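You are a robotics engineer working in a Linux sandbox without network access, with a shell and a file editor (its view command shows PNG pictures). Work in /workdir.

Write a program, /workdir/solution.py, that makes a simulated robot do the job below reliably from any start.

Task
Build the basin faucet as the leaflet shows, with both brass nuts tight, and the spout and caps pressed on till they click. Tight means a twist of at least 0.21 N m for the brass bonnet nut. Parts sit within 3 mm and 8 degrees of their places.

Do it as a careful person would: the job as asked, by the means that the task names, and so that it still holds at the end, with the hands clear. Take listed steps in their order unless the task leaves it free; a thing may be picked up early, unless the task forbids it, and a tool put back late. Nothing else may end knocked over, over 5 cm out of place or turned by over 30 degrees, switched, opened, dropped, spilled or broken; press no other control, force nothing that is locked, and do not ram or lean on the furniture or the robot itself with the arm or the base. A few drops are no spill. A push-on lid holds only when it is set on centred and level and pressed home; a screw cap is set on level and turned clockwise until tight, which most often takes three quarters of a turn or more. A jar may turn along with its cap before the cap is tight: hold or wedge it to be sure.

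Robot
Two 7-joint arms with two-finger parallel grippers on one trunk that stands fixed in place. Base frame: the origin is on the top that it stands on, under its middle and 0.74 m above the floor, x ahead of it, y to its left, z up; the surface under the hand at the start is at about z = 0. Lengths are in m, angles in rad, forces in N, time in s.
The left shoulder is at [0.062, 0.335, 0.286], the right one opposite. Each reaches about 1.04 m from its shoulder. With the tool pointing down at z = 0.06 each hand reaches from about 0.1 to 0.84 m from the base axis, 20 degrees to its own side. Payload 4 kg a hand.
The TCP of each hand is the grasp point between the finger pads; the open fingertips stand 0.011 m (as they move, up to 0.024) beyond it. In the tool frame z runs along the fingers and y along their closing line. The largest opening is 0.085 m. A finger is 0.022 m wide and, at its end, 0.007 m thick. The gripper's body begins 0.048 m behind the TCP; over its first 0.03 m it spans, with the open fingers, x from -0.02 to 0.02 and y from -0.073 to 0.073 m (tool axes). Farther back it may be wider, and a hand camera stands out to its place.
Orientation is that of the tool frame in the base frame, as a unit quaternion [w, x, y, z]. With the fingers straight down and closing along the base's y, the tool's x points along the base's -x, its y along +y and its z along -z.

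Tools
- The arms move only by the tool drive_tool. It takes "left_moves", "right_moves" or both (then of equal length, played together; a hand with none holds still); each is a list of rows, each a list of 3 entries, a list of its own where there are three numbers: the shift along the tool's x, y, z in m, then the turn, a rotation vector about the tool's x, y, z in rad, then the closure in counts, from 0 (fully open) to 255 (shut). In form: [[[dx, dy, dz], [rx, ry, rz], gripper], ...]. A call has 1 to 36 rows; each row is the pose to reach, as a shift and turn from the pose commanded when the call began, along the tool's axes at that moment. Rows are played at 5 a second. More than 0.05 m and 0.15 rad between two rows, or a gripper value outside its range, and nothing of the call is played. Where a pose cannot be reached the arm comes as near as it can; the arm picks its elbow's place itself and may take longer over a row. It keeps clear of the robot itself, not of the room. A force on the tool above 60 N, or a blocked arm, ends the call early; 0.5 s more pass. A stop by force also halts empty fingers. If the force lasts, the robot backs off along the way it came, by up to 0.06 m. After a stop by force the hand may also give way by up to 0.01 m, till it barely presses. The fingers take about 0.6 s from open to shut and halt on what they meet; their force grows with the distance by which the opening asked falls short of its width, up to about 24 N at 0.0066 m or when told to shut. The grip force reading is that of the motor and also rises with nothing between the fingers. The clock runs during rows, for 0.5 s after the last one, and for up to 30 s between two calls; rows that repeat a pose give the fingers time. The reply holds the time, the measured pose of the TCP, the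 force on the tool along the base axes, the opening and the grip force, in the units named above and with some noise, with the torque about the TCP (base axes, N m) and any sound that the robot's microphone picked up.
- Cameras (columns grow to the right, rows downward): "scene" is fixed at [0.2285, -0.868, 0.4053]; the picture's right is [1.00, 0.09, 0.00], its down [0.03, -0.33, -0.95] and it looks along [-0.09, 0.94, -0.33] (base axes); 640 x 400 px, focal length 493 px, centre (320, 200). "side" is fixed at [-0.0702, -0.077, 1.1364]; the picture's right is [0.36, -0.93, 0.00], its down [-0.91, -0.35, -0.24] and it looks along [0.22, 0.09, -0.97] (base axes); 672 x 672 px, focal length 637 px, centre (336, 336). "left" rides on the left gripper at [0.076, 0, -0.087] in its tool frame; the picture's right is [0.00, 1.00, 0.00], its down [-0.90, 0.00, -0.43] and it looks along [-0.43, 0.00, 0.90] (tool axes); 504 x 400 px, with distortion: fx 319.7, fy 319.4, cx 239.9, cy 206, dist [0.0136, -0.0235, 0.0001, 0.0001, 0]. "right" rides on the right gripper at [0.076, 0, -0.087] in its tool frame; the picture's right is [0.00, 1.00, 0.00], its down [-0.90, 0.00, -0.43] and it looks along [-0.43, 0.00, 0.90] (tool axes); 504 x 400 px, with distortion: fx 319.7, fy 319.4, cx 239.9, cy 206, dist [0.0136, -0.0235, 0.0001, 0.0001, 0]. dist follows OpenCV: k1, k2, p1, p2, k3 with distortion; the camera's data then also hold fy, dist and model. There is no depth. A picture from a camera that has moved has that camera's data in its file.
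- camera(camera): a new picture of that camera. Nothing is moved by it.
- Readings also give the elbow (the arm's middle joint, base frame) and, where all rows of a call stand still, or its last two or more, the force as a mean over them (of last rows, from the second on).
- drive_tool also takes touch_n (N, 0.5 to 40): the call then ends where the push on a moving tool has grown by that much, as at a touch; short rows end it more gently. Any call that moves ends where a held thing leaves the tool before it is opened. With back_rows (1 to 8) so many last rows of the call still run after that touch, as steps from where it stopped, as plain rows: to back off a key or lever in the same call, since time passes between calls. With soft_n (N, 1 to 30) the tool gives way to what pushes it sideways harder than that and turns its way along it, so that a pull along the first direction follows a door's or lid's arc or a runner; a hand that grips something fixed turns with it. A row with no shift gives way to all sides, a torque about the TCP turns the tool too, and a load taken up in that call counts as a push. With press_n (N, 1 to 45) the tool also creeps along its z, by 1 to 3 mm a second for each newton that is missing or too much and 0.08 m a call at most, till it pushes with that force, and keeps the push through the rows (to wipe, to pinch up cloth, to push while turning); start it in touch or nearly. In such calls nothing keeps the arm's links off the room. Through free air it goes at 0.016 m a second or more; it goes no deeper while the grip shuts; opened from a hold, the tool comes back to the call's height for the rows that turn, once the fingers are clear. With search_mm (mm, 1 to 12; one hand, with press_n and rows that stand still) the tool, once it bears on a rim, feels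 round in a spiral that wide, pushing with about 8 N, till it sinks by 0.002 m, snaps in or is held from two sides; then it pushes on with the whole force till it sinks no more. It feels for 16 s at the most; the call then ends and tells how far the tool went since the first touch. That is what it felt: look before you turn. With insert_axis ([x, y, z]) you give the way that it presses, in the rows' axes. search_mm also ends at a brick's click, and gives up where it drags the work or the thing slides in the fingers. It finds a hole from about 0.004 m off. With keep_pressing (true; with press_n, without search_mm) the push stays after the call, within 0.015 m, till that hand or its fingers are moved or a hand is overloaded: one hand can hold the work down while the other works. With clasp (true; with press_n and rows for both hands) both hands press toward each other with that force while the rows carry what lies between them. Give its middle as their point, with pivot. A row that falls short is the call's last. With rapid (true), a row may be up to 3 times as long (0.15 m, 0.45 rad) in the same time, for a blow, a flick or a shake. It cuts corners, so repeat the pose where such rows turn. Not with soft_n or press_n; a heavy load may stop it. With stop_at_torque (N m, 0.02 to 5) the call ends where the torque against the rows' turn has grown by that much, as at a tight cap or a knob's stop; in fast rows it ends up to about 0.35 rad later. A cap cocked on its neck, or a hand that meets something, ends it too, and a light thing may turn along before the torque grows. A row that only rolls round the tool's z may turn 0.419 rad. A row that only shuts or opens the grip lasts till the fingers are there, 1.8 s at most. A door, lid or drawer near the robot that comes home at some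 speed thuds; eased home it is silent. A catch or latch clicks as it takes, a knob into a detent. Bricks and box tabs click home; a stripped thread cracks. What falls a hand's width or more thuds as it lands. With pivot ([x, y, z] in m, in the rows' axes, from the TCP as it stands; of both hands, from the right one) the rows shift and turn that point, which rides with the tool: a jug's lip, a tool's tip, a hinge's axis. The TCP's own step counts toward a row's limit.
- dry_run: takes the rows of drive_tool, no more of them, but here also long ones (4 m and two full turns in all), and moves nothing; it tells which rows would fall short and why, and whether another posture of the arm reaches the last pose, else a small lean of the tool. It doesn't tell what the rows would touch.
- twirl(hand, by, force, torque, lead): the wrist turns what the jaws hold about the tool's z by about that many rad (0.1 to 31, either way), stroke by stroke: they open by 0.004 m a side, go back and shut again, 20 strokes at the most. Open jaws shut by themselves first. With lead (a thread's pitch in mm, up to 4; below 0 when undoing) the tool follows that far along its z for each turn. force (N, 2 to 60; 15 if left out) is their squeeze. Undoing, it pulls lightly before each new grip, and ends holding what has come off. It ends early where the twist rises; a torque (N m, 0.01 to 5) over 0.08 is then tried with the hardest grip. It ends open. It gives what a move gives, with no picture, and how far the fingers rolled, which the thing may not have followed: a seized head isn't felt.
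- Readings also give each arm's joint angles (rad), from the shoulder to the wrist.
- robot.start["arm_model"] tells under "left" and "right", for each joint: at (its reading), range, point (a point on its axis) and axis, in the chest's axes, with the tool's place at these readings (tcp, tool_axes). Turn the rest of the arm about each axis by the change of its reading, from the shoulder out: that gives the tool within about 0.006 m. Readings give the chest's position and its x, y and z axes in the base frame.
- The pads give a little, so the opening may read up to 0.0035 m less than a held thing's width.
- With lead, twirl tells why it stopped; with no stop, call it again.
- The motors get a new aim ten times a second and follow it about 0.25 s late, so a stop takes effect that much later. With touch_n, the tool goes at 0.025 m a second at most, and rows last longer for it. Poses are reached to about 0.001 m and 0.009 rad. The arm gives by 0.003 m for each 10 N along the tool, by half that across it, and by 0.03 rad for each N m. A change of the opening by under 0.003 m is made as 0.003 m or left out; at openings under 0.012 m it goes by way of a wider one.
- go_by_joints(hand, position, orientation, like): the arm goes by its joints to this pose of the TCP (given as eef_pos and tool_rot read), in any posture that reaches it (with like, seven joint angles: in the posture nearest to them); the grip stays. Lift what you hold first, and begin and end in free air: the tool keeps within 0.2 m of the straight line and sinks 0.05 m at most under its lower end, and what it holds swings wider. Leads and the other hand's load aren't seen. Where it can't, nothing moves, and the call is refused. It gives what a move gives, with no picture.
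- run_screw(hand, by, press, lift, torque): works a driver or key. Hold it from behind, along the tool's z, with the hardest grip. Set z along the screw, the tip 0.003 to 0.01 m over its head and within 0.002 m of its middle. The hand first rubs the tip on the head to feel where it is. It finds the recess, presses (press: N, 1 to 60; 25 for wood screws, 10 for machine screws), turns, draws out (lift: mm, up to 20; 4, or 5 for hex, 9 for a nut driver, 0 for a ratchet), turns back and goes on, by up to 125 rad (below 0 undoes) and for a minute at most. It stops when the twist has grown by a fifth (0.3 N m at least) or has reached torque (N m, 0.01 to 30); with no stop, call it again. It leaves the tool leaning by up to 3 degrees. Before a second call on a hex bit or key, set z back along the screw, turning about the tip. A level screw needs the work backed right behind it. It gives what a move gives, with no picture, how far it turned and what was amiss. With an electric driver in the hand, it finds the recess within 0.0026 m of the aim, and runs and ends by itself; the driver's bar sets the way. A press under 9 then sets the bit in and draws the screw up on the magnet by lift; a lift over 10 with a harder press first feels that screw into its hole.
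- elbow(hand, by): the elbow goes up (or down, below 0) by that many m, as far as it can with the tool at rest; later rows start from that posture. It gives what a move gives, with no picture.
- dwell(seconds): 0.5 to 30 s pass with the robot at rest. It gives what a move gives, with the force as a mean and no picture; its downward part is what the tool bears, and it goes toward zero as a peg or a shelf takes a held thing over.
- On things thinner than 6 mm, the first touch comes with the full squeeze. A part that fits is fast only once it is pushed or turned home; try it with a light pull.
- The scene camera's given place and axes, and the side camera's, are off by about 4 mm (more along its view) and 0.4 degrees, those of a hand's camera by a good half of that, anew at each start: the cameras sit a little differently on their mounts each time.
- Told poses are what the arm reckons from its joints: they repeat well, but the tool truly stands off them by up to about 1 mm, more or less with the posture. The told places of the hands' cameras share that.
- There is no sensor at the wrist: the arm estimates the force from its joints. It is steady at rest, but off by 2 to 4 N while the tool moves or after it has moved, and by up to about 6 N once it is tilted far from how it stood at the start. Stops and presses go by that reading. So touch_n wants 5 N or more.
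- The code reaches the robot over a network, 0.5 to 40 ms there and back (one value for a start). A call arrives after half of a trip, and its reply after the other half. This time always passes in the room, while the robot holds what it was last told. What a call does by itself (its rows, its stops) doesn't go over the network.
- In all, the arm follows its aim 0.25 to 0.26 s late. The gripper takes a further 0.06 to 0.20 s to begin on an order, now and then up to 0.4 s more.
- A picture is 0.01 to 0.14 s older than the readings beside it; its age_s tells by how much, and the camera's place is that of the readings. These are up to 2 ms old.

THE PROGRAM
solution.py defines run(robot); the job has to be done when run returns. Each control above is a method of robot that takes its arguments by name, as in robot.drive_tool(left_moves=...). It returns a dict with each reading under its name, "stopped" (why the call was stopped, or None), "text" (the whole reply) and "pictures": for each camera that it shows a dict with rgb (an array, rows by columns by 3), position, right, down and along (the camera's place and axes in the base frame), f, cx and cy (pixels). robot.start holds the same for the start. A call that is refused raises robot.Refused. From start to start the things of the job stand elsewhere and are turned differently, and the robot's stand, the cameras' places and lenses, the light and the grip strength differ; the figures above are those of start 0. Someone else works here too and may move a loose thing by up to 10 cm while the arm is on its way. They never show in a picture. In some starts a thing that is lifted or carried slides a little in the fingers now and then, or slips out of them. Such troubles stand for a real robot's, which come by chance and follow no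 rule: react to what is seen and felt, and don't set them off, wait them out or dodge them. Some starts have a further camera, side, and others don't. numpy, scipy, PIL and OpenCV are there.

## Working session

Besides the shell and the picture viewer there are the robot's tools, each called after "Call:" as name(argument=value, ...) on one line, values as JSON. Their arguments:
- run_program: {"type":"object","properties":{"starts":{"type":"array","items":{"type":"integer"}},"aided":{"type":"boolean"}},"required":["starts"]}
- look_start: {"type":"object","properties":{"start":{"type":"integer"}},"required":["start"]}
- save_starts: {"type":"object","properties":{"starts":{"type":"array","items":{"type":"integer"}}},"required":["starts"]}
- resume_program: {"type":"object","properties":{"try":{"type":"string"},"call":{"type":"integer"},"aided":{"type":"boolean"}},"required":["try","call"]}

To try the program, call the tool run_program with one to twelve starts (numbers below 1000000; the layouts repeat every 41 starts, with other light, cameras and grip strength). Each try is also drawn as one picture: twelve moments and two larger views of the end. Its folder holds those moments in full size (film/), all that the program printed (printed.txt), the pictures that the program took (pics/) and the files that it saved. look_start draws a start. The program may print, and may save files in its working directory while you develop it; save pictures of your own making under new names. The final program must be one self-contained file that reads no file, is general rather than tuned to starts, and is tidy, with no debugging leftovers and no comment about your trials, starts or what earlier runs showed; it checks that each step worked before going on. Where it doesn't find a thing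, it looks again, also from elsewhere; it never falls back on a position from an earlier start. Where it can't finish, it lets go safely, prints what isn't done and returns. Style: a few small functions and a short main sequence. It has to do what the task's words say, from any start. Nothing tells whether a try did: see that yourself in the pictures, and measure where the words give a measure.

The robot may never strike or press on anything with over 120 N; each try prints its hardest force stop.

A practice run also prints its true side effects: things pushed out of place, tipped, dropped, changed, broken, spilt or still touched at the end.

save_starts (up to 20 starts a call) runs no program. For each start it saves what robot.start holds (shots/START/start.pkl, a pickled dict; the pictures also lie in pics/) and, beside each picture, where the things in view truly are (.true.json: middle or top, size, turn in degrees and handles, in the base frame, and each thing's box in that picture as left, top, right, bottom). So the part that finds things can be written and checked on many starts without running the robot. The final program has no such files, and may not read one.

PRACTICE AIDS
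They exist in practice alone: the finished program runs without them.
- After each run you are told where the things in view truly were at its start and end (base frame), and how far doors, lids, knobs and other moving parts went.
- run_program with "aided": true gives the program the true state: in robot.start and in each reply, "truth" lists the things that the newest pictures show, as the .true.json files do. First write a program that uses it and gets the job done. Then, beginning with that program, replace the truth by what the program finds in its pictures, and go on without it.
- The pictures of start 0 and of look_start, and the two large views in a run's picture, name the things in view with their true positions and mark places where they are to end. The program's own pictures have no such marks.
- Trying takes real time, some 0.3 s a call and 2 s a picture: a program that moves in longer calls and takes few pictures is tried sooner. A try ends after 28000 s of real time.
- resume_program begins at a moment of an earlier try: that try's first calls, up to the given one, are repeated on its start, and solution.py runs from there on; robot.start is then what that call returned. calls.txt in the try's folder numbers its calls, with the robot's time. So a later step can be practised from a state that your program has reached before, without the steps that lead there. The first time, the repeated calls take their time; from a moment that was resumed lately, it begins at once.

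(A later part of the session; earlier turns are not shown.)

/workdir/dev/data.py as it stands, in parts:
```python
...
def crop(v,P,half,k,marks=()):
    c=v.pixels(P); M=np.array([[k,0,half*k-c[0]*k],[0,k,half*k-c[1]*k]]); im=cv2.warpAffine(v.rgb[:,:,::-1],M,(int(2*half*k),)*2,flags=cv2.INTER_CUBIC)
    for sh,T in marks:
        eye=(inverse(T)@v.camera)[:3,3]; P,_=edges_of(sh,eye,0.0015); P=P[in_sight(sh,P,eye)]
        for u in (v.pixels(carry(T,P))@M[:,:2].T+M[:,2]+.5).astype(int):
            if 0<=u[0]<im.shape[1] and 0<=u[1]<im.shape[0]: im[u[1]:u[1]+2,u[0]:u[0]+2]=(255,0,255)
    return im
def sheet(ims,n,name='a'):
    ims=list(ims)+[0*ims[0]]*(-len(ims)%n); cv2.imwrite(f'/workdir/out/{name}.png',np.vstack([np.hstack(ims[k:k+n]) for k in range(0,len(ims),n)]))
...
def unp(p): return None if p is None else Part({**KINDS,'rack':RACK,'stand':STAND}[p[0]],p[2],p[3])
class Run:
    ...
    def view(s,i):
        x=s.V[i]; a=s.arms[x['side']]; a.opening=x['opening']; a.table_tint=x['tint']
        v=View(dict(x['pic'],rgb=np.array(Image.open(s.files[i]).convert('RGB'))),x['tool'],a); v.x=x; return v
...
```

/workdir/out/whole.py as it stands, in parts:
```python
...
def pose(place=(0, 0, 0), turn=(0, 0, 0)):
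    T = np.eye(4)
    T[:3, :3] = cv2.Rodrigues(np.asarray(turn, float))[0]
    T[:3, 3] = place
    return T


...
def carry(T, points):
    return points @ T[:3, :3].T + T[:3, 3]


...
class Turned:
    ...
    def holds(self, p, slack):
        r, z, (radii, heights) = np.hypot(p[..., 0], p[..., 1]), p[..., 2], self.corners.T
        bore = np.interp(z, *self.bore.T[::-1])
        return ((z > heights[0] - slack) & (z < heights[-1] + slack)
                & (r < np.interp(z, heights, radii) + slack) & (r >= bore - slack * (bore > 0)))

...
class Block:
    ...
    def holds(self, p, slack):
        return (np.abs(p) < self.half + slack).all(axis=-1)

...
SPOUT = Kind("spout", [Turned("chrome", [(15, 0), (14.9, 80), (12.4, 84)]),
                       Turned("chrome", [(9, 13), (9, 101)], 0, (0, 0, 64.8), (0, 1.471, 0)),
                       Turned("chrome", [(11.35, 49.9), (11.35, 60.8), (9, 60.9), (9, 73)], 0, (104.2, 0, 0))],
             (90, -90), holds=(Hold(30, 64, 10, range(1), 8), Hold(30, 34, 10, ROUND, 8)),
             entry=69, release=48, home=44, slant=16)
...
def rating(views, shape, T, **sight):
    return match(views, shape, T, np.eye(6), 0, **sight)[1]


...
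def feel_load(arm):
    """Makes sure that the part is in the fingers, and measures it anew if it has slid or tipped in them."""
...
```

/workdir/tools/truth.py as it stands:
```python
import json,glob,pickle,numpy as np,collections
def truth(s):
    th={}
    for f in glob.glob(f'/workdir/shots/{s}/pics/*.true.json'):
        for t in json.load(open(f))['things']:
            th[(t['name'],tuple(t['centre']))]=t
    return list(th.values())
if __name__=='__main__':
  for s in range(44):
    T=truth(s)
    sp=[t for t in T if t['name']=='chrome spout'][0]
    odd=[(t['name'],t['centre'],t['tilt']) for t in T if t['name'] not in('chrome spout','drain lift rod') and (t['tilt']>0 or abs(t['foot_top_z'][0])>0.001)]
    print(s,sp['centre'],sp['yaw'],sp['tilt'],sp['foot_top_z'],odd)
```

```bash
cd /workdir && cat src/g_bench.py src/h_job.py
```

```text
# ---------------------------------------------------------------- what is known of the table

SURVEY = [((0.38, 0.27), (0.16, 0.48), 85), ((0.45, 0.27), (0.45, 0.52), 85), ((0.57, 0.22), (0.70, 0.28), 85),
          ((0.57, 0.05), (0.78, 0.03), 85), ((0.53, 0.17), (0.42, 0.20), 45), ((0.38, 0.10), (0.22, 0.10), 85),
          ((0.36, 0.19), (0.20, 0.22), 20)]  # eye, target and opening (mm), for the left arm


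class Bench:
    """The arms, the body, the loose and the fitted parts, and the heights of all other things."""

    def __init__(self, robot):
        self.arms = [Arm(robot, side) for side in ("left", "right")]
        self.body, self.loose, self.fitted = None, [], []
        self.failed = []  # poses of a hand that led to trouble
        self.grasped = []  # the kind, for each grasp at a loose part
        self.other_things, self.surveys = np.zeros(ROOM.size, np.float32), 0

    def fixed(self):
        body = [] if self.body is None else [placed(BODY, self.body)]
        return [POLE, *(arm.foot for arm in self.arms), *body, *(part.solids for part in self.fitted)]

    def shapes(self, without=None):
        return self.fixed() + [part.solids for part in self.loose if part is not without]

    def disturbed(self):
        """The kinds of which a part was handled and isn't fitted."""
        fitted = [part.kind for part in self.fitted]
        return [kind for kind in self.grasped if self.grasped.count(kind) > fitted.count(kind)]

    def loose_parts(self, kind):
        """The loose parts of a kind, the best seen first."""
        return sorted((part for part in self.loose if part.kind is kind), key=lambda part: -part.mark)

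    def look_from(self, stations):
        """Pictures from those stations (arm, pose and opening) that can be reached."""
        for arm, tool, opening in stations:
            with contextlib.suppress(Trouble, arm.robot.Refused):
                travel(self, arm, tool)
                arm.set_fingers(opening)
                yield arm.look()

    def over_the_table(self):
        """Stations that show the whole table, each time from a little elsewhere."""
        aside = np.array([(0, 0, 0.52), (0.04, -0.03, 0.46), (-0.02, -0.02, 0.49)][self.surveys % 3])
        self.surveys += 1
        return [(arm, arm.aimed(((*eye, 0) + aside) * arm.mirror, (*target, 0) * arm.mirror, -Y), opening * MM)
                for arm, (eye, target, opening) in itertools.product(self.arms, SURVEY)]

    @staticmethod
    def around(arm, place, slant=0.0):
        """Stations that show a place closely from four sides."""
        return [(arm, pose(place, spin * Z) @ pose(turn=(np.pi + slant) * Y) @ pose(-0.13 * Z), FULL_OPENING)
                for spin in np.radians([-135, -45, 45, 135])]

    def locate_body(self, views):
        """Finds the body, and the true places of the cameras on the hands; gives the closer views taken for it."""
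        for arm in self.arms:
            calibrate_on_fingers(arm, [view for view in views if view.arm is arm])
        self.body = calibrate(self.arms, views, find_body(views))
        self.other_things = carve(views, self.shapes(), -self.body[:3, 0])
        closer = [view for arm in self.arms[::-1] for view in self.look_from(self.around(arm, self.body[:3, 3] + 0.05 * Z))]
        for _ in range(2):
            self.body = calibrate(self.arms, views + closer, self.body)
        return closer

    def survey(self):
        """Finds the body, if need be, and all that is still loose."""
        views = list(self.look_from(self.over_the_table()))
        if len({view.arm for view in views}) < 2:
            raise Trouble("the hands don't get over the table")
        if self.body is None:
            views += self.locate_body(views)
        table = ROOM.places(np.nonzero(cv2.erode(ROOM.share(views, "table", 0), np.ones((15, 15))) > 0.5))
        plan = Plan(table.min(axis=0) - 0.03, table.max(axis=0) + 0.03, 3 * MM)
        self.loose = self.identify(views, plan)
        self.other_things = carve(views, self.shapes(), -self.body[:3, 0])

    def identify(self, views, plan):
        """The parts that are still wanted and their holders: as they were laid out, or else lying any way."""
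        wanted = [kind for kind, _ in STEPS[len(self.fitted):] if kind is not ROD]
        found = find_parts(views, plan, [RACK, STAND, *wanted], self.fixed(), self.disturbed())
        rods = [standing_rod(views, part.pose @ IN_RACK) for part in found if part.kind is RACK]
        for part in found:
            if part.kind in wanted:
                wanted.remove(part.kind)
        if ROD in self.disturbed() or not rods:
            wanted.append(ROD)
        found += find_parts(views, plan, wanted, self.fixed() + [part.solids for part in found], wanted)
        return found + rods

    def review(self, part, views):
        """Measures a loose part in close views, and seeks it there if it was moved or may lie otherwise."""
        if part.kind is ROD and tilt_of(part.pose) < 45:
            rack, = self.loose_parts(RACK)
            self.review(rack, views)
            seen = standing_rod(views, rack.pose @ IN_RACK, True)
        else:
            seen = sighted(views, part.kind, part.pose, True)
            if seen.mark < max(FAINT, part.mark / 2) or part.kind in self.disturbed():
                plan = Plan(part.pose[:3, 3] - 0.2, part.pose[:3, 3] + 0.2, 2 * MM)
                for found in find_parts(views, plan, [part.kind], self.shapes(part), [part.kind]):
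                    seen = found if found.mark > 1.1 * seen.mark else seen
        if seen.mark < max(FAINT, part.mark / 3):
            raise Trouble(f"the {part.kind.name} is no longer where it was")
        part.pose = seen.pose


# ---------------------------------------------------------------- handling parts

def take(bench, part, goal):
    """Looks at a loose part and lifts it; gives the way on which it goes on."""
    for _ in range(4):
        way = choose_way(bench, part, goal)
        if way is None:
            raise Trouble(f"the {part.kind.name} can't be reached")
        arm, planned = way.arm, part.pose @ way.grip
        travel(bench, arm, planned @ STAND_OFF)
        arm.set_fingers(way.hold.wide_open)
        bench.review(part, look_twice(bench, arm))
        tool = part.pose @ way.grip
        if alike(tool, planned, 8 * MM, 0.2) and Clearance(bench, part).cost(arm, tool, way.hold.wide_open) < np.inf:
            bench.grasped.append(part.kind)
            grasp(arm, part, way.hold, way.grip)
            bench.loose.remove(part)
            arm.reach(shifted(arm.aim, LIFT * Z), step=0.01)
            return way
    raise Trouble(f"the {part.kind.name} doesn't stay put")


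def grasp(arm, part, hold, grip):
    """Slides the open fingers over a part, shuts them on it and measures how it sits in them."""
    arm.hold = hold
    arm.reach(part.pose @ grip @ pose(-0.035 * Z))
    arm.reach(part.pose @ grip, step=0.005, touch_n=8)
    arm.set_fingers((hold.width - hold.squeeze) * MM)
    arm.load, arm.clicked = Part(part.kind, inverse(arm.tool) @ part.pose), False
    arm.load.pose[:3, 3] -= carry(arm.load.pose, hold.height * MM * Z) * Y  # the pads centre it
    feel_load(arm)


def let_go(arm):
    """Opens the fingers and backs away along them."""
    arm.load = None
    arm.set_fingers(max(arm.opening, arm.hold.wide_open - 2 * MM))
    arm.move(arm.aim @ pose(-0.03 * Z), step=0.01)
    arm.move(arm.aim @ pose(-0.06 * Z))
    arm.hold = None


def feel_load(arm):
    """Makes sure that the part is in the fingers, and measures it anew if it has slid or tipped in them."""
    view, kind, T = arm.look(), arm.load.kind, arm.tool @ arm.load.pose
    if arm.opening / MM > arm.hold.width + 2.5:
        arm.lose_load()
    if kind is not SEAT:  # rubber is squashed out of shape
        pinch = carry(T, arm.hold.height * MM * Z)
        slack = play((0.1, 0.1, 0), (0.3, 0.5 if kind is ROD else 3, 0), view.tool)
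        slack[2, :3] = 2.5 * MM * (Z - view.tool[2, 1] * view.tool[:3, 1])  # down along the pads
        slack[5, 3:] = np.radians(4 if kind is SPOUT else 0.5) * T[:3, 2]
        found = match([view], kind.shape, T, slack, 4, pinch, held=True)[0]
        found = refine([view], kind.shape, found, slack / 2, about=pinch, held=True)
        before, after = (rating([view], kind.shape, there, held=True) for there in (T, found))
        if after[0] < 0.1 or after[1] < 0.15:
            arm.lose_load()
        if (after - before).sum() > 0.06:
            arm.load.pose = inverse(view.tool) @ found
    return view


def set_down(bench, arm, goal):
    """Puts the held part on the table."""
    part = Part(arm.load.kind, settled(arm.load.kind, goal), 0.4)
    travel(bench, arm, shifted(goal, 0.025 * Z) @ inverse(arm.load.pose))
    feel_load(arm)
    arm.move(shifted(goal, 0.01 * Z) @ inverse(arm.load.pose), step=0.005, touch_n=8)
    arm.move(shifted(goal, -0.5 * MM * Z) @ inverse(arm.load.pose), step=0.002, touch_n=5)
    let_go(arm)
    bench.loose.append(part)
    return part


def hand_over(bench, giver, place, way):
    """Passes the held part to the other hand, at a place in the air."""
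    travel(bench, giver, place @ inverse(giver.load.pose))
    near = feel_load(giver)
    part = Part(giver.load.kind, giver.tool @ giver.load.pose)
    travel(bench, way.arm, part.pose @ way.grip @ STAND_OFF)
    way.arm.set_fingers(way.hold.wide_open)
    views, screens = [near, way.arm.look()], placed(HAND + fingers(giver.opening), giver.tool)
    slack, pinch = play((1.5,) * 3, (2,) * 3), carry(part.pose, giver.hold.height * MM * Z)
    part.pose = match(views, part.kind.shape, part.pose, slack, 3, pinch, screens=screens)[0]
    part.pose = refine(views, part.kind.shape, part.pose, slack / 2, about=pinch, screens=screens)
    grasp(way.arm, part, way.hold, way.grip)
    let_go(giver)
    travel(bench, giver, giver.rest)


def fetch(bench, kind, goal):
    """Gets a part into a hand that can take it to the goal; gives that way."""
    parts = bench.loose_parts(kind)
    if not parts:
        raise Trouble(f"no {kind.name} is seen")
    part = next((part for part in parts[:-1] if choose_way(bench, part, goal)), parts[-1])
    for _ in range(5):
        way = take(bench, part, goal)
        if way.final:
            return way
        if way.taker:
            hand_over(bench, way.arm, way.goal, way.taker)
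            return way.taker
        part = set_down(bench, way.arm, way.goal)
    raise Trouble(f"the {kind.name} can't be taken to its place")


def put_away(bench, arm):
    """Puts the held part on a free place, as nearly at rest as it can be."""
    draw_out(arm)
    feel_load(arm)
    clearance, kind, grip = Clearance(bench), arm.load.kind, inverse(arm.load.pose)
    for _, goal in cheapest(landings(clearance, arm, kind, arm.hold, grip, free_places(clearance), kind.tilts[0], 180)):
        set_down(bench, arm, goal)


def free_hands(bench):
    """Leaves both hands empty and clear of the things."""
    for arm in sorted(bench.arms, key=lambda arm: arm.load is not None):
        bench.failed.append(arm.tool)
        for step in (lambda: arm.load and put_away(bench, arm), lambda: arm.hold and let_go(arm)):
            with contextlib.suppress(Trouble, arm.robot.Refused):
                step()


# ---------------------------------------------------------------- building

def as_seen(bench, views, goal, *in_the_way):
    """Where a pose on the body lies by close views of the body, and of a valve that is still open there."""
    screens = [solid for part in (*in_the_way, *bench.fitted) for solid in part.solids]
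    body = refine(views, BODY, bench.body, play((1.5, 1.5, 0.7), (0.1, 0.1, 0.3)), (4, 3, 2, 1.5, 1.5), screens=screens)
    if len(bench.fitted) < 4 and len(views) > 1:
        body = refine(views, [VALVES[len(bench.fitted) % 2]], body, play((0.5, 0.5, 0.5)), screens=screens)
    return body @ inverse(bench.body) @ goal


def line_up(bench, arm, goal):
    """Brings the held part near its goal and looks at both; gives the goal as seen."""
    kind = arm.load.kind
    rise = (kind.entry - kind.release) * MM
    travel(bench, arm, shifted(goal, (rise + 0.045) * Z) @ inverse(arm.load.pose))
    views = look_twice(bench, arm)
    seen = as_seen(bench, views, goal, Part(kind, arm.tool @ arm.load.pose))
    arm.reach(shifted(seen, (rise + 7 * MM) * Z) @ inverse(arm.load.pose), step=0.01)
    feel_load(arm)
    return seen


def lower(arm, goal):
    """Lowers the held part as far as it goes without force; tells whether that is down to the goal."""
    kind = arm.load.kind
    step, slack = (1, 0.85) if kind is SEAT else (3, 6 if kind in CAPS else 2)
    arm.move(shifted(arm.aim, (goal - arm.aim @ arm.load.pose)[2, 3] * Z), step=step * MM, touch_n=6)
    return (arm.tool @ arm.load.pose - goal)[2, 3] < slack * MM


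def slip_in(arm, goal):
    """Lowers the held part from right over the goal, and feels for the way in; tells whether it went down."""
    kind = arm.load.kind
    pecks = {SEAT: 5, ROD: 20}.get(kind, 1)  # these would tip in the fingers if they were rubbed on the rim
    for peck in range(pecks):
        there = shifted(goal, carry(pose(turn=2.4 * peck * Z), 0.8 * MM * np.sqrt(peck + (peck > 0)) * X))
        arm.move(shifted(there, (kind.entry - kind.release + 1.5) * MM * Z) @ inverse(arm.load.pose), step=0.003)
        arm.centre_load(there)
        if lower(arm, goal):
            return True
    if pecks == 1:
        arm.stay(1, search_mm=3, **arm.pushing(9))
        return lower(arm, goal)


def draw_out(arm):
    """Lifts the held part clear of where it goes in."""
    rise = (arm.load.kind.entry + 9) * MM - (arm.aim @ arm.load.pose)[2, 3]
    arm.move(shifted(arm.aim, max(rise, 0) * Z), step=0.005)


def set_on(bench, arm, goal):
    """Sets the held part on the body; gives the pose in which it went on."""
    kind = arm.load.kind
    for _ in range(4):
        if slip_in(arm, line_up(bench, arm, goal)):
            return goal
        draw_out(arm)
        if kind in CARTRIDGES:  # its lugs may lie across the notches
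            goal = min((goal @ pose(turn=turn * Z) for turn in (-np.pi / 2, np.pi / 2)),
                       key=lambda T: Clearance(bench).cost(arm, T @ inverse(arm.load.pose), arm.opening, 0.1))
    raise Trouble(f"the {kind.name} doesn't go on")


def regrip(bench, part):
    """Takes a part on the body from straight above."""
    clearance, hold = Clearance(bench), part.kind.holds[0]
    for _, arm, grip in cheapest((cost, arm, grip) for arm in bench.arms
                                 for cost, grip in clearance.fitting(arm, part.kind, part.pose, 0)):
        travel(bench, arm, part.pose @ grip @ STAND_OFF)
        arm.set_fingers(hold.wide_open)
        grasp(arm, Part(part.kind, as_seen(bench, look_twice(bench, arm), part.pose, part)), hold, grip)
        return arm
    raise Trouble(f"the {part.kind.name} can't be reached from above")


def screw_tight(arm):
    """Screws the held nut down till the twist has risen well over what is asked."""
    arm.load, start = None, arm.aim
    for _ in range(4):
        arm.call(arm.robot.twirl, start, hand=arm.side, by=30, torque=0.3, force=20, lead=1.5)
        if "torque" in arm.stopped:
            return arm.call(arm.robot.twirl, start, hand=arm.side, by=1, torque=0.4, force=20, lead=1.5)
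    raise Trouble("the nut doesn't get tight")


def click_home(arm):
    for force in (10, 15, 20, 25):
        if not arm.clicked:
            arm.stay(6, **arm.pushing(force))
    if not arm.clicked:
        raise Trouble(f"the {arm.load.kind.name} didn't click")


def fasten(arm, part):
    """Screws or presses the held part home, and lets it go."""
    try:
        screw_tight(arm) if part.kind is NUT else click_home(arm)
        part.pose[2, 3], part.fast = part.kind.home * MM, True
    finally:
        let_go(arm)


def shows(bench, view, part):
    """Whether a view shows a part in its place."""
    if part.kind is SEAT:  # it darkens the inside of its valve, which is else brassy
        mouth, plate = (np.vstack([ring_points(r * MM, z * MM, MM)[0] for r in radii])
                        for radii, z in (((2, 4, 6, 8), 26.5), ((24,), 0)))
        tint = tints(view.rgb) - view.arm.table_tint
        red, blue, light = tint[view.cells(carry(part.pose, mouth))].T
        dark = light < np.median(tint[view.cells(carry(part.pose, plate))][:, 2]) - 0.6
        return (dark & (red - blue < 0.16)).mean() > 0.32
    if part.kind is ROD:
        return standing_rod([view], part.pose).mark > FAINT
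    screens = placed(BODY, bench.body) + [solid for other in bench.fitted for solid in other.solids]
    marks = match([view], part.kind.shape, part.pose, play((0.7, 0.7, 0.5), (0, 0, 1)), 2, screens=screens)[1]
    return marks[0] * marks[1] > 0.1


def check(bench, arm, part):
    """Makes sure that a part sits in its place, by a look from where the hand is or else from around."""
    views = itertools.chain([arm.look()], bench.look_from(bench.around(arm, part.pose[:3, 3] + 0.01 * Z)))
    if not any(shows(bench, view, part) for view in views):
        raise Trouble(f"the {part.kind.name} isn't in its place")


def set_straight(bench, arm, part):
    """Looks at the spout or the rod in its place, and takes it again to set it right while it is askew."""
    for _ in range(3):
        views = look_twice(bench, arm)
        home = as_seen(bench, views, part.pose)
        if part.kind is ROD:
            seen = standing_rod(views, home, True).pose
        else:
            seen = match(views, SPOUT.shape, home, play((0.5, 0.5, 0.5), (0, 0, 6)), 4)[0]
        if alike(seen, home, 1, np.radians(3)):
            return
        arm = regrip(bench, Part(part.kind, part.pose @ inverse(home) @ seen))
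        arm.move(shifted(home, 0.5 * MM * Z) @ inverse(arm.load.pose), rows=5)
        let_go(arm)


def fit(bench, kind, spot):
    """One step of the leaflet."""
    way = fetch(bench, kind, bench.body @ pose(np.array([*spot, kind.release]) * MM))
    arm, part = way.arm, Part(kind, way.goal, fast=kind is not NUT and kind not in CLICKING)
    try:
        part.pose = set_on(bench, arm, way.goal)
    except Slipped:
        if apart(arm.tool, way.goal) > 0.04:  # else it may have fallen into its place
            raise
    if arm.load and (kind in CLICKING or kind is NUT and tilt_of(arm.tool) > 177):
        bench.fitted.append(part)
        fasten(arm, part)
    else:
        let_go(arm)
        part.pose[2, 3] = (kind.home if part.fast else kind.release) * MM
        check(bench, arm, part)
        bench.fitted.append(part)
    if kind in (SPOUT, ROD):
        set_straight(bench, arm, part)


def run(robot):
    bench, troubles = Bench(robot), 0
    while len(bench.fitted) < len(STEPS) and troubles < 6:
        try:
            bench.survey()
            for kind, spot in STEPS[len(bench.fitted):]:
                for part in bench.fitted:
                    if not part.fast:
                        fasten(regrip(bench, part), part)
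                fit(bench, kind, spot)
                troubles = 0
        except (Trouble, robot.Refused) as trouble:
            print("trouble:", trouble)
            troubles += 1
            free_hands(bench)
    for arm in bench.arms:
        with contextlib.suppress(Trouble, robot.Refused):
            travel(bench, arm, arm.rest)
    left = [part.kind for part in bench.fitted if not part.fast] + [kind for kind, _ in STEPS[len(bench.fitted):]]
    if left:
        print("not done:", ", ".join(kind.name for kind in left))
```

```bash
cd /workdir; cat dev/logwrap.py; cat dev/data.py; ls runs | sed 's/_start.*//' | sort | uniq -c
```

```text
# ================================================================ DEV ONLY: logging
import pickle as _pk, time as _tm, traceback as _tb
np.set_printoptions(precision=2, suppress=True, linewidth=250)
_LOG = open('log.txt', 'w'); _ST = dict(depth=0, clock=0, call=0, truth=None, stack=[], bench=None); _VIEWS = []; _CALLS = []
_NAMES = {'rubber seat': 'seat', 'red valve cartridge': 'red cartridge', 'blue valve cartridge': 'blue cartridge', 'brass bonnet nut': 'nut', 'chrome valve cover': 'cover', 'nylon bushing': 'bushing', 'chrome spout collar': 'collar', 'chrome spout': 'spout', 'cross handle': 'handle', 'red index cap': 'red cap', 'blue index cap': 'blue cap', 'drain lift rod': 'rod'}
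def _log(*a):
    _LOG.write('%4d %6.1f ' % (_ST['call'], _ST['clock']) + ' ' * _ST['depth'] + ' '.join(map(str, a)) + '\n'); _LOG.flush()
def _err(part, T=None):
    T = part.pose if T is None else T
    pts = next(skin_of(placed(part.kind.shape, T), .002)); c = (pts.min(0) + pts.max(0)) / 2
    if part.kind.name != 'spout': c = carry(T, np.array([0, 0, (next(skin_of(part.kind.shape, .002))[:, 2].max()) / 2]))
    else: c = carry(T, np.array([.049, 0, .042]))
    ts = [t for t in _ST['truth'] or [] if _NAMES.get(t['name']) == part.kind.name]
    if not ts: return 'notruth'
    t = min(ts, key=lambda t: np.linalg.norm(t['centre'] - c))
    return 'true-est %s yaw %s/%.0f tilt %s/%.0f' % ((t['centre'] - c) * 1e3, t['yaw'], np.degrees(bearing(T[:3, 0])), t['tilt'], np.degrees(angle_between(T[:3, 2], Z)))
class _Robot:
    def __init__(s, r): s.r = r; s.start = r.start; s.Refused = r.Refused
    def __getattr__(s, name):
        def call(**k):
            _ST['call'] += 1
            try: r = getattr(s.r, name)(**k)
            except s.Refused as e:
                _log('REFUSED', name, str(e)[:300], np.array(k.get('position', 0)) * 1e3); _CALLS.append((name, k, str(e))); _ST['call'] -= 1; raise
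            _CALLS.append((name, k, {a: ({c: {x: y for x, y in p.items() if x != 'rgb'} for c, p in b.items()} if a == 'pictures' else b) for a, b in r.items()}))
            _ST['clock'] = r.get('clock', _ST['clock'])
            if name == 'camera': _ST['truth'] = r.get('truth'); _ST['pic'] = r['pictures'][k['camera']]; return r
            side = k.get('hand') or ('left' if 'left_moves' in k else 'right' if 'right_moves' in k else None)
            if side:
                heard = [l for l in r['text'].split('\n') if 'heard' in l or 'short' in l]
                rows = k.get(side + '_moves'); opt = {a: b for a, b in k.items() if a not in ('hand', 'position', 'orientation', 'like', 'insert_axis', side + '_moves')}
                miss = 'miss %.1f dq %.2f' % (np.linalg.norm(np.subtract(r[side + '_eef_pos'], k['position'])) * 1e3, np.abs(np.subtract(r[side + '_joint angles'], k['like'])).max()) if 'like' in k else ''
                _log('.', name[:5], side[0], len(rows) if rows else '', np.array(rows[-1][0]) * 1e3 if rows else '', opt or '', '->', np.array(r[side + '_eef_pos']) * 1e3, 'F', np.array(r[side + '_force']).round(1), 'o %.1f' % (r[side + '_opening'] * 1e3), miss,
                     *(['STOP:', r['stopped']] if r['stopped'] else []), *heard, *([r.get('fingers rolled'), r.get('strokes'), np.array(r[side + '_torque']) * 100] if name == 'twirl' or 'stop_at_torque' in k else []))
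            return r
        return call
def _wrap(name, before=None, after=None, owner=None):
    f = getattr(owner, name) if owner else globals()[name]
    def g(*a, **k):
        if before: _log(name, before(*a, **k))
        _ST['depth'] += 1; _ST['stack'].append(name); t = _tm.process_time()
        try: r = f(*a, **k)
        except Trouble as e: _log('TROUBLE in', name, e); raise
        finally: _ST['depth'] -= 1; _ST['stack'].pop()
        if after: _log(name + '=', after(r, *a, **k), 'cpu %.1f' % (_tm.process_time() - t))
        return r
    setattr(owner, name, g) if owner else globals().__setitem__(name, g)
def _p(p): return None if p is None else (p.kind.name, 0, p.pose.copy(), p.mark)
_look = Arm.look
def _look2(arm):
    v = _look(arm); b = _ST['bench']; pic = dict(_ST['pic']); rgb = pic.pop('rgb')
    _VIEWS.append(dict(call=_ST['call'], stack=list(_ST['stack']), pic=pic, tool=v.tool, opening=v.opening, side=arm.side, mount=arm.mount, tint=arm.table_tint, truth=_ST['truth'], load=_p(arm.load), hold=arm.hold and (arm.hold.width, arm.hold.height), step=len(b.fitted)))
    v.index = len(_VIEWS) - 1
    return v
Arm.look = _look2
_init = Bench.__init__
def _init2(s, robot): _init(s, robot); _ST['bench'] = s; _ST['told'] = {a.side: a.mount for a in s.arms}
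Bench.__init__ = _init2
def _note(view, **k): _VIEWS[view.index].update(k); return 'v%d' % view.index
def _way(w): return None if w is None else '%s slant %.0f goal %s' % (w.arm.side, np.degrees(angle_between(w.grip[:3, 2], -Z)), w.goal[:3, 3] * 1e3) + (' THEN ' + _way(w.taker) if w.taker else '' if w.final else ' TABLE tilt %.0f' % tilt_of(w.goal))
def _surveyed(r, b):
    _ST.setdefault('surveys', []).append(dict(body=b.body, loose=[_p(p) for p in b.loose], other=b.other_things.astype(np.float16), mounts={a.side: a.mount for a in b.arms}))
    keep = _ST['truth']; _ST['truth'] = [t for v in _VIEWS[-22:] for t in v['truth'] or []]
    s = 'body %s yaw %.1f ' % (b.body[:3, 3] * 1e3, np.degrees(bearing(b.body[:3, 0]))) + ''.join('\n      %s %s %.2f %s' % (p.kind.name, p.pose[:3, 3] * 1e3, p.mark, _err(p)) for p in b.loose); _ST['truth'] = keep
    return s
_wrap('survey', lambda b: '', _surveyed, Bench)
_wrap('review', None, lambda r, b, p, vs: ' '.join(_note(v, part=_p(p)) for v in vs) + ' %s %s' % (p.pose[:3, 3] * 1e3, _err(p)), Bench)
_sighted = sighted
def sighted(*a, **k):
    r = _sighted(*a, **k)
    if _ST['stack'][-1:] == ['review']: _log('sighted', r.kind.name, r.pose[:3, 3] * 1e3, 'tilt %.0f mark %.2f' % (tilt_of(r.pose), r.mark))
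    return r
_wrap('fit', lambda b, k, s: '=========== %d %s %s' % (len(b.fitted), k.name, s))
_choose = choose_way
def choose_way(b, p, g, *a):
    t = _tm.process_time(); r = _choose(b, p, g, *a)
    if not a: _log('choose_way=', p.kind.name, p.pose[:3, 3] * 1e3, 'tilt %.0f' % tilt_of(p.pose), _way(r), 'cpu %.1f' % (_tm.process_time() - t))
    return r
_wrap('shows', None, lambda r, b, v, p: _note(v, part=_p(p)) + ' %s %s' % (r, _err(p)))
_wrap('standing_rod', None, lambda r, *a: '%s %.2f %s' % (r.pose[:3, 3] * 1e3, r.mark, _err(r)))
_wrap('feel_load', None, lambda v, arm: _note(v, felt=_p(arm.load)) + ' %s %s %s' % (arm.load.pose[:3, 3] * 1e3, np.degrees(arm.load.pose[:2, 2]), _err(arm.load, v.tool @ arm.load.pose)))
_wrap('as_seen', None, lambda r, b, vs, g, *a: ' '.join(_note(v, body=r @ inverse(g) @ b.body, goal=r) for v in vs) + ' %s %.2f' % ((r - g)[:3, 3] * 1e3, np.degrees(turn_of(inverse(g) @ r)[2])))
for _n in ('take', 'grasp', 'let_go', 'line_up', 'set_on', 'set_down', 'hand_over', 'click_home', 'regrip', 'screw_tight', 'check', 'set_straight', 'free_hands', 'put_away', 'slip_in'):
    if _n in globals(): _wrap(_n, lambda *a, **k: '')
_run = run
def run(robot):
    try: _run(_Robot(robot))
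    except Exception: _log(_tb.format_exc()); print(_tb.format_exc()[-600:])
    finally:
        b = _ST['bench']; _log('END')
        _pk.dump(dict(calls=_CALLS, views=_VIEWS, surveys=_ST.get('surveys'), start={k: v for k, v in robot.start.items() if k != 'pictures'}, told=_ST['told'], fitted=[_p(p) for p in b.fitted]), open('views.pkl', 'wb'))
import sys,pickle,glob,types,time,os
sys.path[:0]=['/workdir/tools']
_src=''.join(open(f).read() for f in sorted(glob.glob('/workdir/src/*.py')))
open('/workdir/out/whole.py','w').write(_src); sys.path.insert(0,'/workdir/out')
from whole import *
import whole
from truth import truth
np.set_printoptions(precision=3,suppress=True,linewidth=220)
KINDS={k.name:k for k,_ in STEPS}
NAMES={'rubber seat':'seat','red valve cartridge':'red cartridge','blue valve cartridge':'blue cartridge','brass bonnet nut':'nut','chrome valve cover':'cover','nylon bushing':'bushing','chrome spout collar':'collar','chrome spout':'spout','cross handle':'handle','red index cap':'red cap','blue index cap':'blue cap','drain lift rod':'rod'}
STARTS=(44,47,48,49,54,55,57,60,65,68,72,76)
def fixed_tool(pic,side,told):
    M=told.copy(); M[:3,3]=(.0757,0,-.0871)
    return shifted(camera_pose(pic)@inverse(M),-np.array({'left':(-1,-.05,1.7),'right':(-.45,-.35,.05)}[side])*MM)
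class Bot:
    def __init__(s,start): s.start=start
def survey_data(s,run='016'):
    D=pickle.load(open(f'/workdir/runs/{run}_start{s}/shots.pkl','rb')); st=dict(D['start']); st['pictures']={}
    for x in D['shots']:
        T=pose(st[x['side']+'_eef_pos'],Rotation.from_quat(np.roll(st[x['side']+'_tool_rot'],-1)).as_rotvec())@x['mount']
        st['pictures'][x['side']]=dict(position=T[:3,3],right=T[:3,0],down=T[:3,1],along=T[:3,2])
    arms={k:Arm(Bot(st),k) for k in('left','right')}; views=[]
    for x in D['shots']:
        a=arms[x['side']]; a.opening=x['opening']; views.append(View(x['pic'],fixed_tool(x['pic'],x['side'],x['mount']),a))
    return arms,views
def true_parts(s):
    return [(NAMES[t['name']],pose([*t['centre'][:2],t['foot_top_z'][0]],(0,0,np.radians(t['yaw']))),t) for t in truth(s%41)]
def crop(v,P,half,k,marks=()):
    c=v.pixels(P); M=np.array([[k,0,half*k-c[0]*k],[0,k,half*k-c[1]*k]]); im=cv2.warpAffine(v.rgb[:,:,::-1],M,(int(2*half*k),)*2,flags=cv2.INTER_CUBIC)
    for sh,T in marks:
        eye=(inverse(T)@v.camera)[:3,3]; P,_=edges_of(sh,eye,0.0015); P=P[in_sight(sh,P,eye)]
        for u in (v.pixels(carry(T,P))@M[:,:2].T+M[:,2]+.5).astype(int):
            if 0<=u[0]<im.shape[1] and 0<=u[1]<im.shape[0]: im[u[1]:u[1]+2,u[0]:u[0]+2]=(255,0,255)
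    return im
def sheet(ims,n,name='a'):
    ims=list(ims)+[0*ims[0]]*(-len(ims)%n); cv2.imwrite(f'/workdir/out/{name}.png',np.vstack([np.hstack(ims[k:k+n]) for k in range(0,len(ims),n)]))
def calibrated(s):
    arms,views=survey_data(s); m,body=pickle.load(open(f'/workdir/out/cal{s}.pkl','rb'))
    for k in arms: arms[k].mount=m[k]
    return arms,[v for v in views if v.opening>0.08],body
from PIL import Image
def unp(p): return None if p is None else Part({**KINDS,'rack':RACK,'stand':STAND}[p[0]],p[2],p[3])
class Run:
    def __init__(s,name):
        s.dir=glob.glob(f'/workdir/runs/{name}')[0]; s.D=pickle.load(open(s.dir+'/views.pkl','rb')); s.V=s.D['views']; st=dict(s.D['start']); st['pictures']={}
        for side,m in s.D['told'].items():
            T=pose(st[side+'_eef_pos'],Rotation.from_quat(np.roll(st[side+'_tool_rot'],-1)).as_rotvec())@m
            st['pictures'][side]=dict(position=T[:3,3],right=T[:3,0],down=T[:3,1],along=T[:3,2])
        s.arms={k:Arm(Bot(st),k) for k in('left','right')}; s.sv=s.D['surveys']
        for k,a in s.arms.items(): a.told_mount=a.mount
        if int(name[:3])<=21:
            for x in s.V: x['tool']=fixed_tool(x['pic'],x['side'],s.D['told'][x['side']])
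        if s.sv:
            s.body=s.sv[0]['body']
            for k,a in s.arms.items(): a.mount=s.sv[0]['mounts'][k]
        s.fitted=[unp(p) for p in s.D['fitted']]
        s.files=sorted(glob.glob(s.dir+'/pics/*.png'),key=lambda f:int(os.path.basename(f).split('_')[0])); s.files=[f for f in s.files if not os.path.basename(f).startswith('000_')]
    def view(s,i):
        x=s.V[i]; a=s.arms[x['side']]; a.opening=x['opening']; a.table_tint=x['tint']
        v=View(dict(x['pic'],rgb=np.array(Image.open(s.files[i]).convert('RGB'))),x['tool'],a); v.x=x; return v
    def truth(s,i,name): return [t for t in s.V[i]['truth'] or [] if NAMES.get(t['name'])==name]
def ba_run(name):
    R=Run(name); M=pickle.load(open('/workdir/out/ba.pkl','rb'))[1]
    for k,a in R.arms.items(): a.mount=M.get((name,k),a.mount)
    return R
def tpose(t): return pose([*t['centre'][:2],t['foot_top_z'][0]],(0,0,np.radians(t['yaw'])))
def bench_of(R,k,nfit,angles=None):
    B=Bench.__new__(Bench); B.arms=list(R.arms.values()); sv=R.sv[k]; B.body=sv['body']; B.loose=[unp(p) for p in sv['loose']]; B.fitted=R.fitted[:nfit]; B.other_things=sv['other'].astype(np.float32); B.surveys=1; B.failed=[]; B.grasped=[]
    return B
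def put(arm,tool): arm.tool=arm.aim=tool; arm.angles=arm.posture(tool)
import collections
def why(B,part):
    C=Clearance(B,part)
    for arm in B.arms:
      for hold in part.kind.holds:
        for lean in sorted(slants(48)):
            c=collections.Counter()
            for g in grips_of(part.kind,hold,part.pose,lean,OVER_TABLE):
                tool=part.pose@g
                if C.under(C.near,carry(tool,finger_points(hold.wide_open)),-MM): c['fingers']+=1; continue
                r='ok'
                for n,t in zip('gsu',(tool,tool@STAND_OFF,shifted(tool,LIFT*Z))):
                    a=arm.posture(t)
                    if a is None: r='ik'+n; break
                    tl,j=arm.chain(a); P=carry(tl,HAND_POINTS); links=(np.linspace(j[3],j[5],9)[:,None]+LINK_RING).reshape(-1,3)
                    if C.under(C.far,P,8*MM): r='hand'+n; break
                    if C.under(C.far,links,8*MM): r='link'+n; break
                    if inside(C.columns,P).any(): r='col'+n; break
                c[r]+=1
            print(arm.side[0],hold.width,lean,dict(c))
def hmap(B,name='a',marks=()):
    h=Clearance(B).near; im=cv2.applyColorMap(np.uint8(np.clip(h/0.3,0,1)**.5*255),cv2.COLORMAP_TURBO)
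    for m in marks: cv2.circle(im,tuple(int(x[0]) for x in ROOM.cells(m[None])[::-1]),14,(255,255,255),1)
    cv2.imwrite(f'/workdir/out/{name}.png',im[::-1,::-1])
      1 002
      1 005
      1 006
      1 007
      1 008
      3 009
      1 010
      1 011
      1 012
      1 013
      1 014
      1 015
     12 016
      4 017
      1 018
     12 019
      2 020
      5 021
     12 022
```

```bash
cd /workdir/dev && cat w1.py && timeout 500 python w1.py 2>&1 | tail -70
```

```text
from data import *
for k in KINDS.values(): print(k.name,{s:len(fitting_grips(k,s)) for s in sorted(slants(k.slant)) if s>=0})
# in-hand measure on recorded views
class A: pass
def redo(R,i,load,hold):
    v=R.view(i); a=v.arm; a.tool=v.tool; a.load=load; a.hold=hold; a.look=lambda:v
    try: feel_load(a)
    except Trouble: return None
    return v.tool@a.load.pose
for s in (112,113,116,117,119,120,121,123):
    R=Run(f'022_start{s}')
    for i,x in enumerate(R.V):
        if x.get('felt') and x['felt'][0]=='spout':
            load=unp(x['load']); hold=SPOUT.holds[int(abs(load.pose[2,2])<.9)]; T0=x['tool']@load.pose; T=redo(R,i,load,hold); t=R.truth(i,'spout')
            if t and T is not None:
                t=t[0]; c=np.array([.049,0,.042])
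                print(s,i,x['stack'][-2],'old',((t['centre']-carry(T0,c))*1e3).round(1),'new',((t['centre']-carry(T,c))*1e3).round(1),'turn',np.degrees(turn_of(inverse(T0)@T)).round(1),'yaw',t['yaw'],np.degrees(bearing(T[:3,0])).round())
            else: print(s,i,T is None)
seat {0: 24}
red cartridge {0: 4, 8: 4}
blue cartridge {0: 4, 8: 4}
nut {0: 24, 8: 24, 16: 24, 24: 24}
cover {0: 24, 8: 24, 16: 24, 24: 24}
bushing {0: 24, 8: 24, 16: 24, 24: 24}
collar {0: 24, 8: 24, 16: 24, 24: 24}
spout {0: 1, 8: 1, 16: 1}
handle {0: 4, 8: 0, 16: 0}
red cap {0: 24, 8: 24, 16: 24, 24: 24}
blue cap {0: 24, 8: 24, 16: 24, 24: 24}
rod {0: 24, 8: 24, 16: 24, 24: 24, 32: 24, 40: 24, 48: 24}
112 97 grasp old [-1.3  2.3 -1.1] new [-1.3  2.3 -1.1] turn [-0.  0. -0.] yaw 169.0 169.0
112 98 hand_over old [-0.5  1.9  0.9] new [-0.5  1.9  0.9] turn [-0.  0.  0.] yaw -89.0 -180.0
112 100 grasp old [ 0.  -0.1  2.6] new [ 0.  -0.1  2.6] turn [-0. -0.  0.] yaw -89.0 179.0
112 103 line_up old [ 0.5 -1.6 -2.4] new [-0.5 -0.8  0.8] turn [-0.1  2.6  0.8] yaw -89.0 -179.0
113 140 grasp old [2.6 2.7 0.1] new [ 2.8  2.8 -0. ] turn [5.8 0.1 0.8] yaw -1.0 107.0
113 141 hand_over old [-2.   1.4  3. ] new [-2.   1.4  3. ] turn [ 0.  0. -0.] yaw -90.0 -180.0
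113 143 grasp old [-2.   3.1  2.1] new [-3.2  3.3  4. ] turn [ 0.2  3.  -1.5] yaw -90.0 -179.0
113 146 line_up old [-2.6  0.9  2.9] new [-2.6  0.9  2.9] turn [-0. -0. -0.] yaw -90.0 -180.0
116 99 grasp old [-2.7 -2.5 -0.7] new [-2.7 -2.5 -0.7] turn [-0. -0.  0.] yaw -137.0 -74.0
116 100 hand_over old [ 1.2 -2.3  2.1] new [ 1.2 -2.3  2.1] turn [-0. -0. -0.] yaw 113.0 -0.0
116 102 grasp old [ 1.3 -2.3  2.8] new [ 1.4 -1.8  0.5] turn [ 0.  -1.6  1.4] yaw 114.0 -1.0
116 105 line_up old [-0.8  0.4  1.6] new [-0.8  0.4  1.6] turn [ 0. -0. -0.] yaw -90.0 180.0
117 104 grasp old [-2.2  2.4 -0.7] new [-2.2  2.4 -0.7] turn [-0.  0.  0.] yaw -128.0 176.0
117 105 hand_over old [ 0.6 -3.3  2.1] new [ 0.6 -3.3  2.1] turn [0. 0. 0.] yaw 66.0 -23.0
117 107 grasp old [ 0.7 -2.7  2.1] new [ 0.7 -2.7  2.1] turn [ 0.  0. -0.] yaw 66.0 -23.0
117 110 line_up old [-0.2  2.1  1.1] new [-0.2  2.1  1.1] turn [ 0.  0. -0.] yaw -180.0 90.0
119 117 grasp old [-0.   3.  -0.8] new [-0.   3.  -0.8] turn [ 0. -0. -0.] yaw -160.0 145.0
119 118 hand_over old [-2.3  1.8  1.4] new [-2.7 -2.7 10.7] turn [ 1.2 -0.2 -7.2] yaw -92.0 175.0
119 120 grasp old [-2.4  2.1  0.1] new [-2.4  2.1  0.1] turn [-0. -0. -0.] yaw -92.0 179.0
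119 123 line_up old [-2.3  1.5  1.3] new [-2.3  1.5  1.3] turn [-0.  0.  0.] yaw -91.0 180.0
120 112 grasp old [ 0.1  3.3 -0.8] new [ 0.1  3.2 -0.8] turn [-1.4 -0.  -0.7] yaw 149.0 149.0
120 113 hand_over old [ 2.4 -2.2  2.8] new [ 2.6 -2.   2.5] turn [-0.9 -0.  -0.5] yaw 110.0 -1.0
120 115 grasp old [ 2.2 -1.4  2.3] new [ 1.6  2.9 -3.3] turn [-0.1 -6.2  0.5] yaw 110.0 -5.0
120 118 line_up old [-2.7 -0.4  3.8] new [-0.5 -0.2 -3.2] turn [-0.1 -6.3  0.4] yaw -89.0 -180.0
121 116 grasp old [-3.2 -1.9  0.2] new [-3.2 -1.9  0.2] turn [-0.  0. -0.] yaw -30.0 150.0
121 117 hand_over old [-1.6 -4.3  1.2] new [-1.6 -1.9  2.6] turn [-7.7  0.1  3.2] yaw -84.0 -178.0
121 119 put_away old [-1.8 -2.   2.4] new [-1.8 -2.   2.4] turn [-0.  0.  0.] yaw -83.0 -180.0
121 120 set_down old [-3.  -1.4  1.1] new [-3.  -1.4  1.1] turn [-0. -0.  0.] yaw -86.0 150.0
121 151 grasp old [-3.  -2.  -0.1] new [-3.  -2.  -0.1] turn [-0. -0. -0.] yaw -29.0 152.0
121 152 hand_over old [-1.2 -4.9  0.6] new [-1.4 -1.7  2.2] turn [-6.3  0.2  5. ] yaw -82.0 -177.0
121 154 grasp old [-1.5 -6.2 -5.2] new [-2.6 -4.4  0.7] turn [-0.4  1.9  7. ] yaw -77.0 -177.0
121 157 line_up old [-1.7 -6.6  1.8] new [-2.2  1.2  0.9] turn [-0.1 -0.3  9.2] yaw -82.0 -171.0
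123 100 grasp old [-1.7  3.3 -0.9] new [-1.7  3.3 -0.9] turn [ 0. -0. -0.] yaw -179.0 -179.0
123 101 hand_over old [ 1.  -2.3  3.4] new [ 1.  -2.3  3.4] turn [-0. -0.  0.] yaw 109.0 0.0
123 103 grasp old [ 1.  -3.1  1.9] new [ 1.  -3.1  1.9] turn [-0. -0.  0.] yaw 110.0 -0.0
123 106 line_up old [-1.1  1.5  2.6] new [-1.1  1.5  2.6] turn [-0.  0. -0.] yaw -91.0 -180.0
```

```bash
cd /workdir/dev && cat > w2.py <<'E'
from data import *
def redo(R,i,load,hold):
    v=R.view(i); a=v.arm; a.tool=v.tool; a.load=load; a.hold=hold; a.look=lambda:v
    try: feel_load(a)
    except Trouble: return v,None
    return v,v.tool@a.load.pose
ims=[]
for s,i in ((119,118),(120,115),(120,118),(113,140),(121,157),(112,103)):
    R=Run(f'022_start{s}'); x=R.V[i]
    load=unp(x['load']); hold=SPOUT.holds[int(abs(load.pose[2,2])<.9)]; T0=x['tool']@load.pose; v,T=redo(R,i,load,hold)
    print(s,i,rating([v],SPOUT.shape,T0,held=True),rating([v],SPOUT.shape,T,held=True))
    P=carry(v.tool,np.array([-.02,0,.02]))
    ims+=[crop(v,P,130,1.5,[(SPOUT.shape,T0)]),crop(v,P,130,1.5,[(SPOUT.shape,T)])]
sheet(ims,4)
E
python w2.py
```

```text
119 118 [0.179 0.926 0.   ] [0.212 0.954 0.   ]
120 115 [0.206 0.983 0.   ] [0.28  0.984 0.   ]
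120 118 [0.249 0.981 0.   ] [0.339 0.976 0.   ]
113 140 [0.181 0.926 0.   ] [0.266 0.934 0.   ]
121 157 [0.278 0.892 0.   ] [0.362 0.986 0.   ]
112 103 [0.258 0.981 0.   ] [0.368 0.985 0.   ]
```

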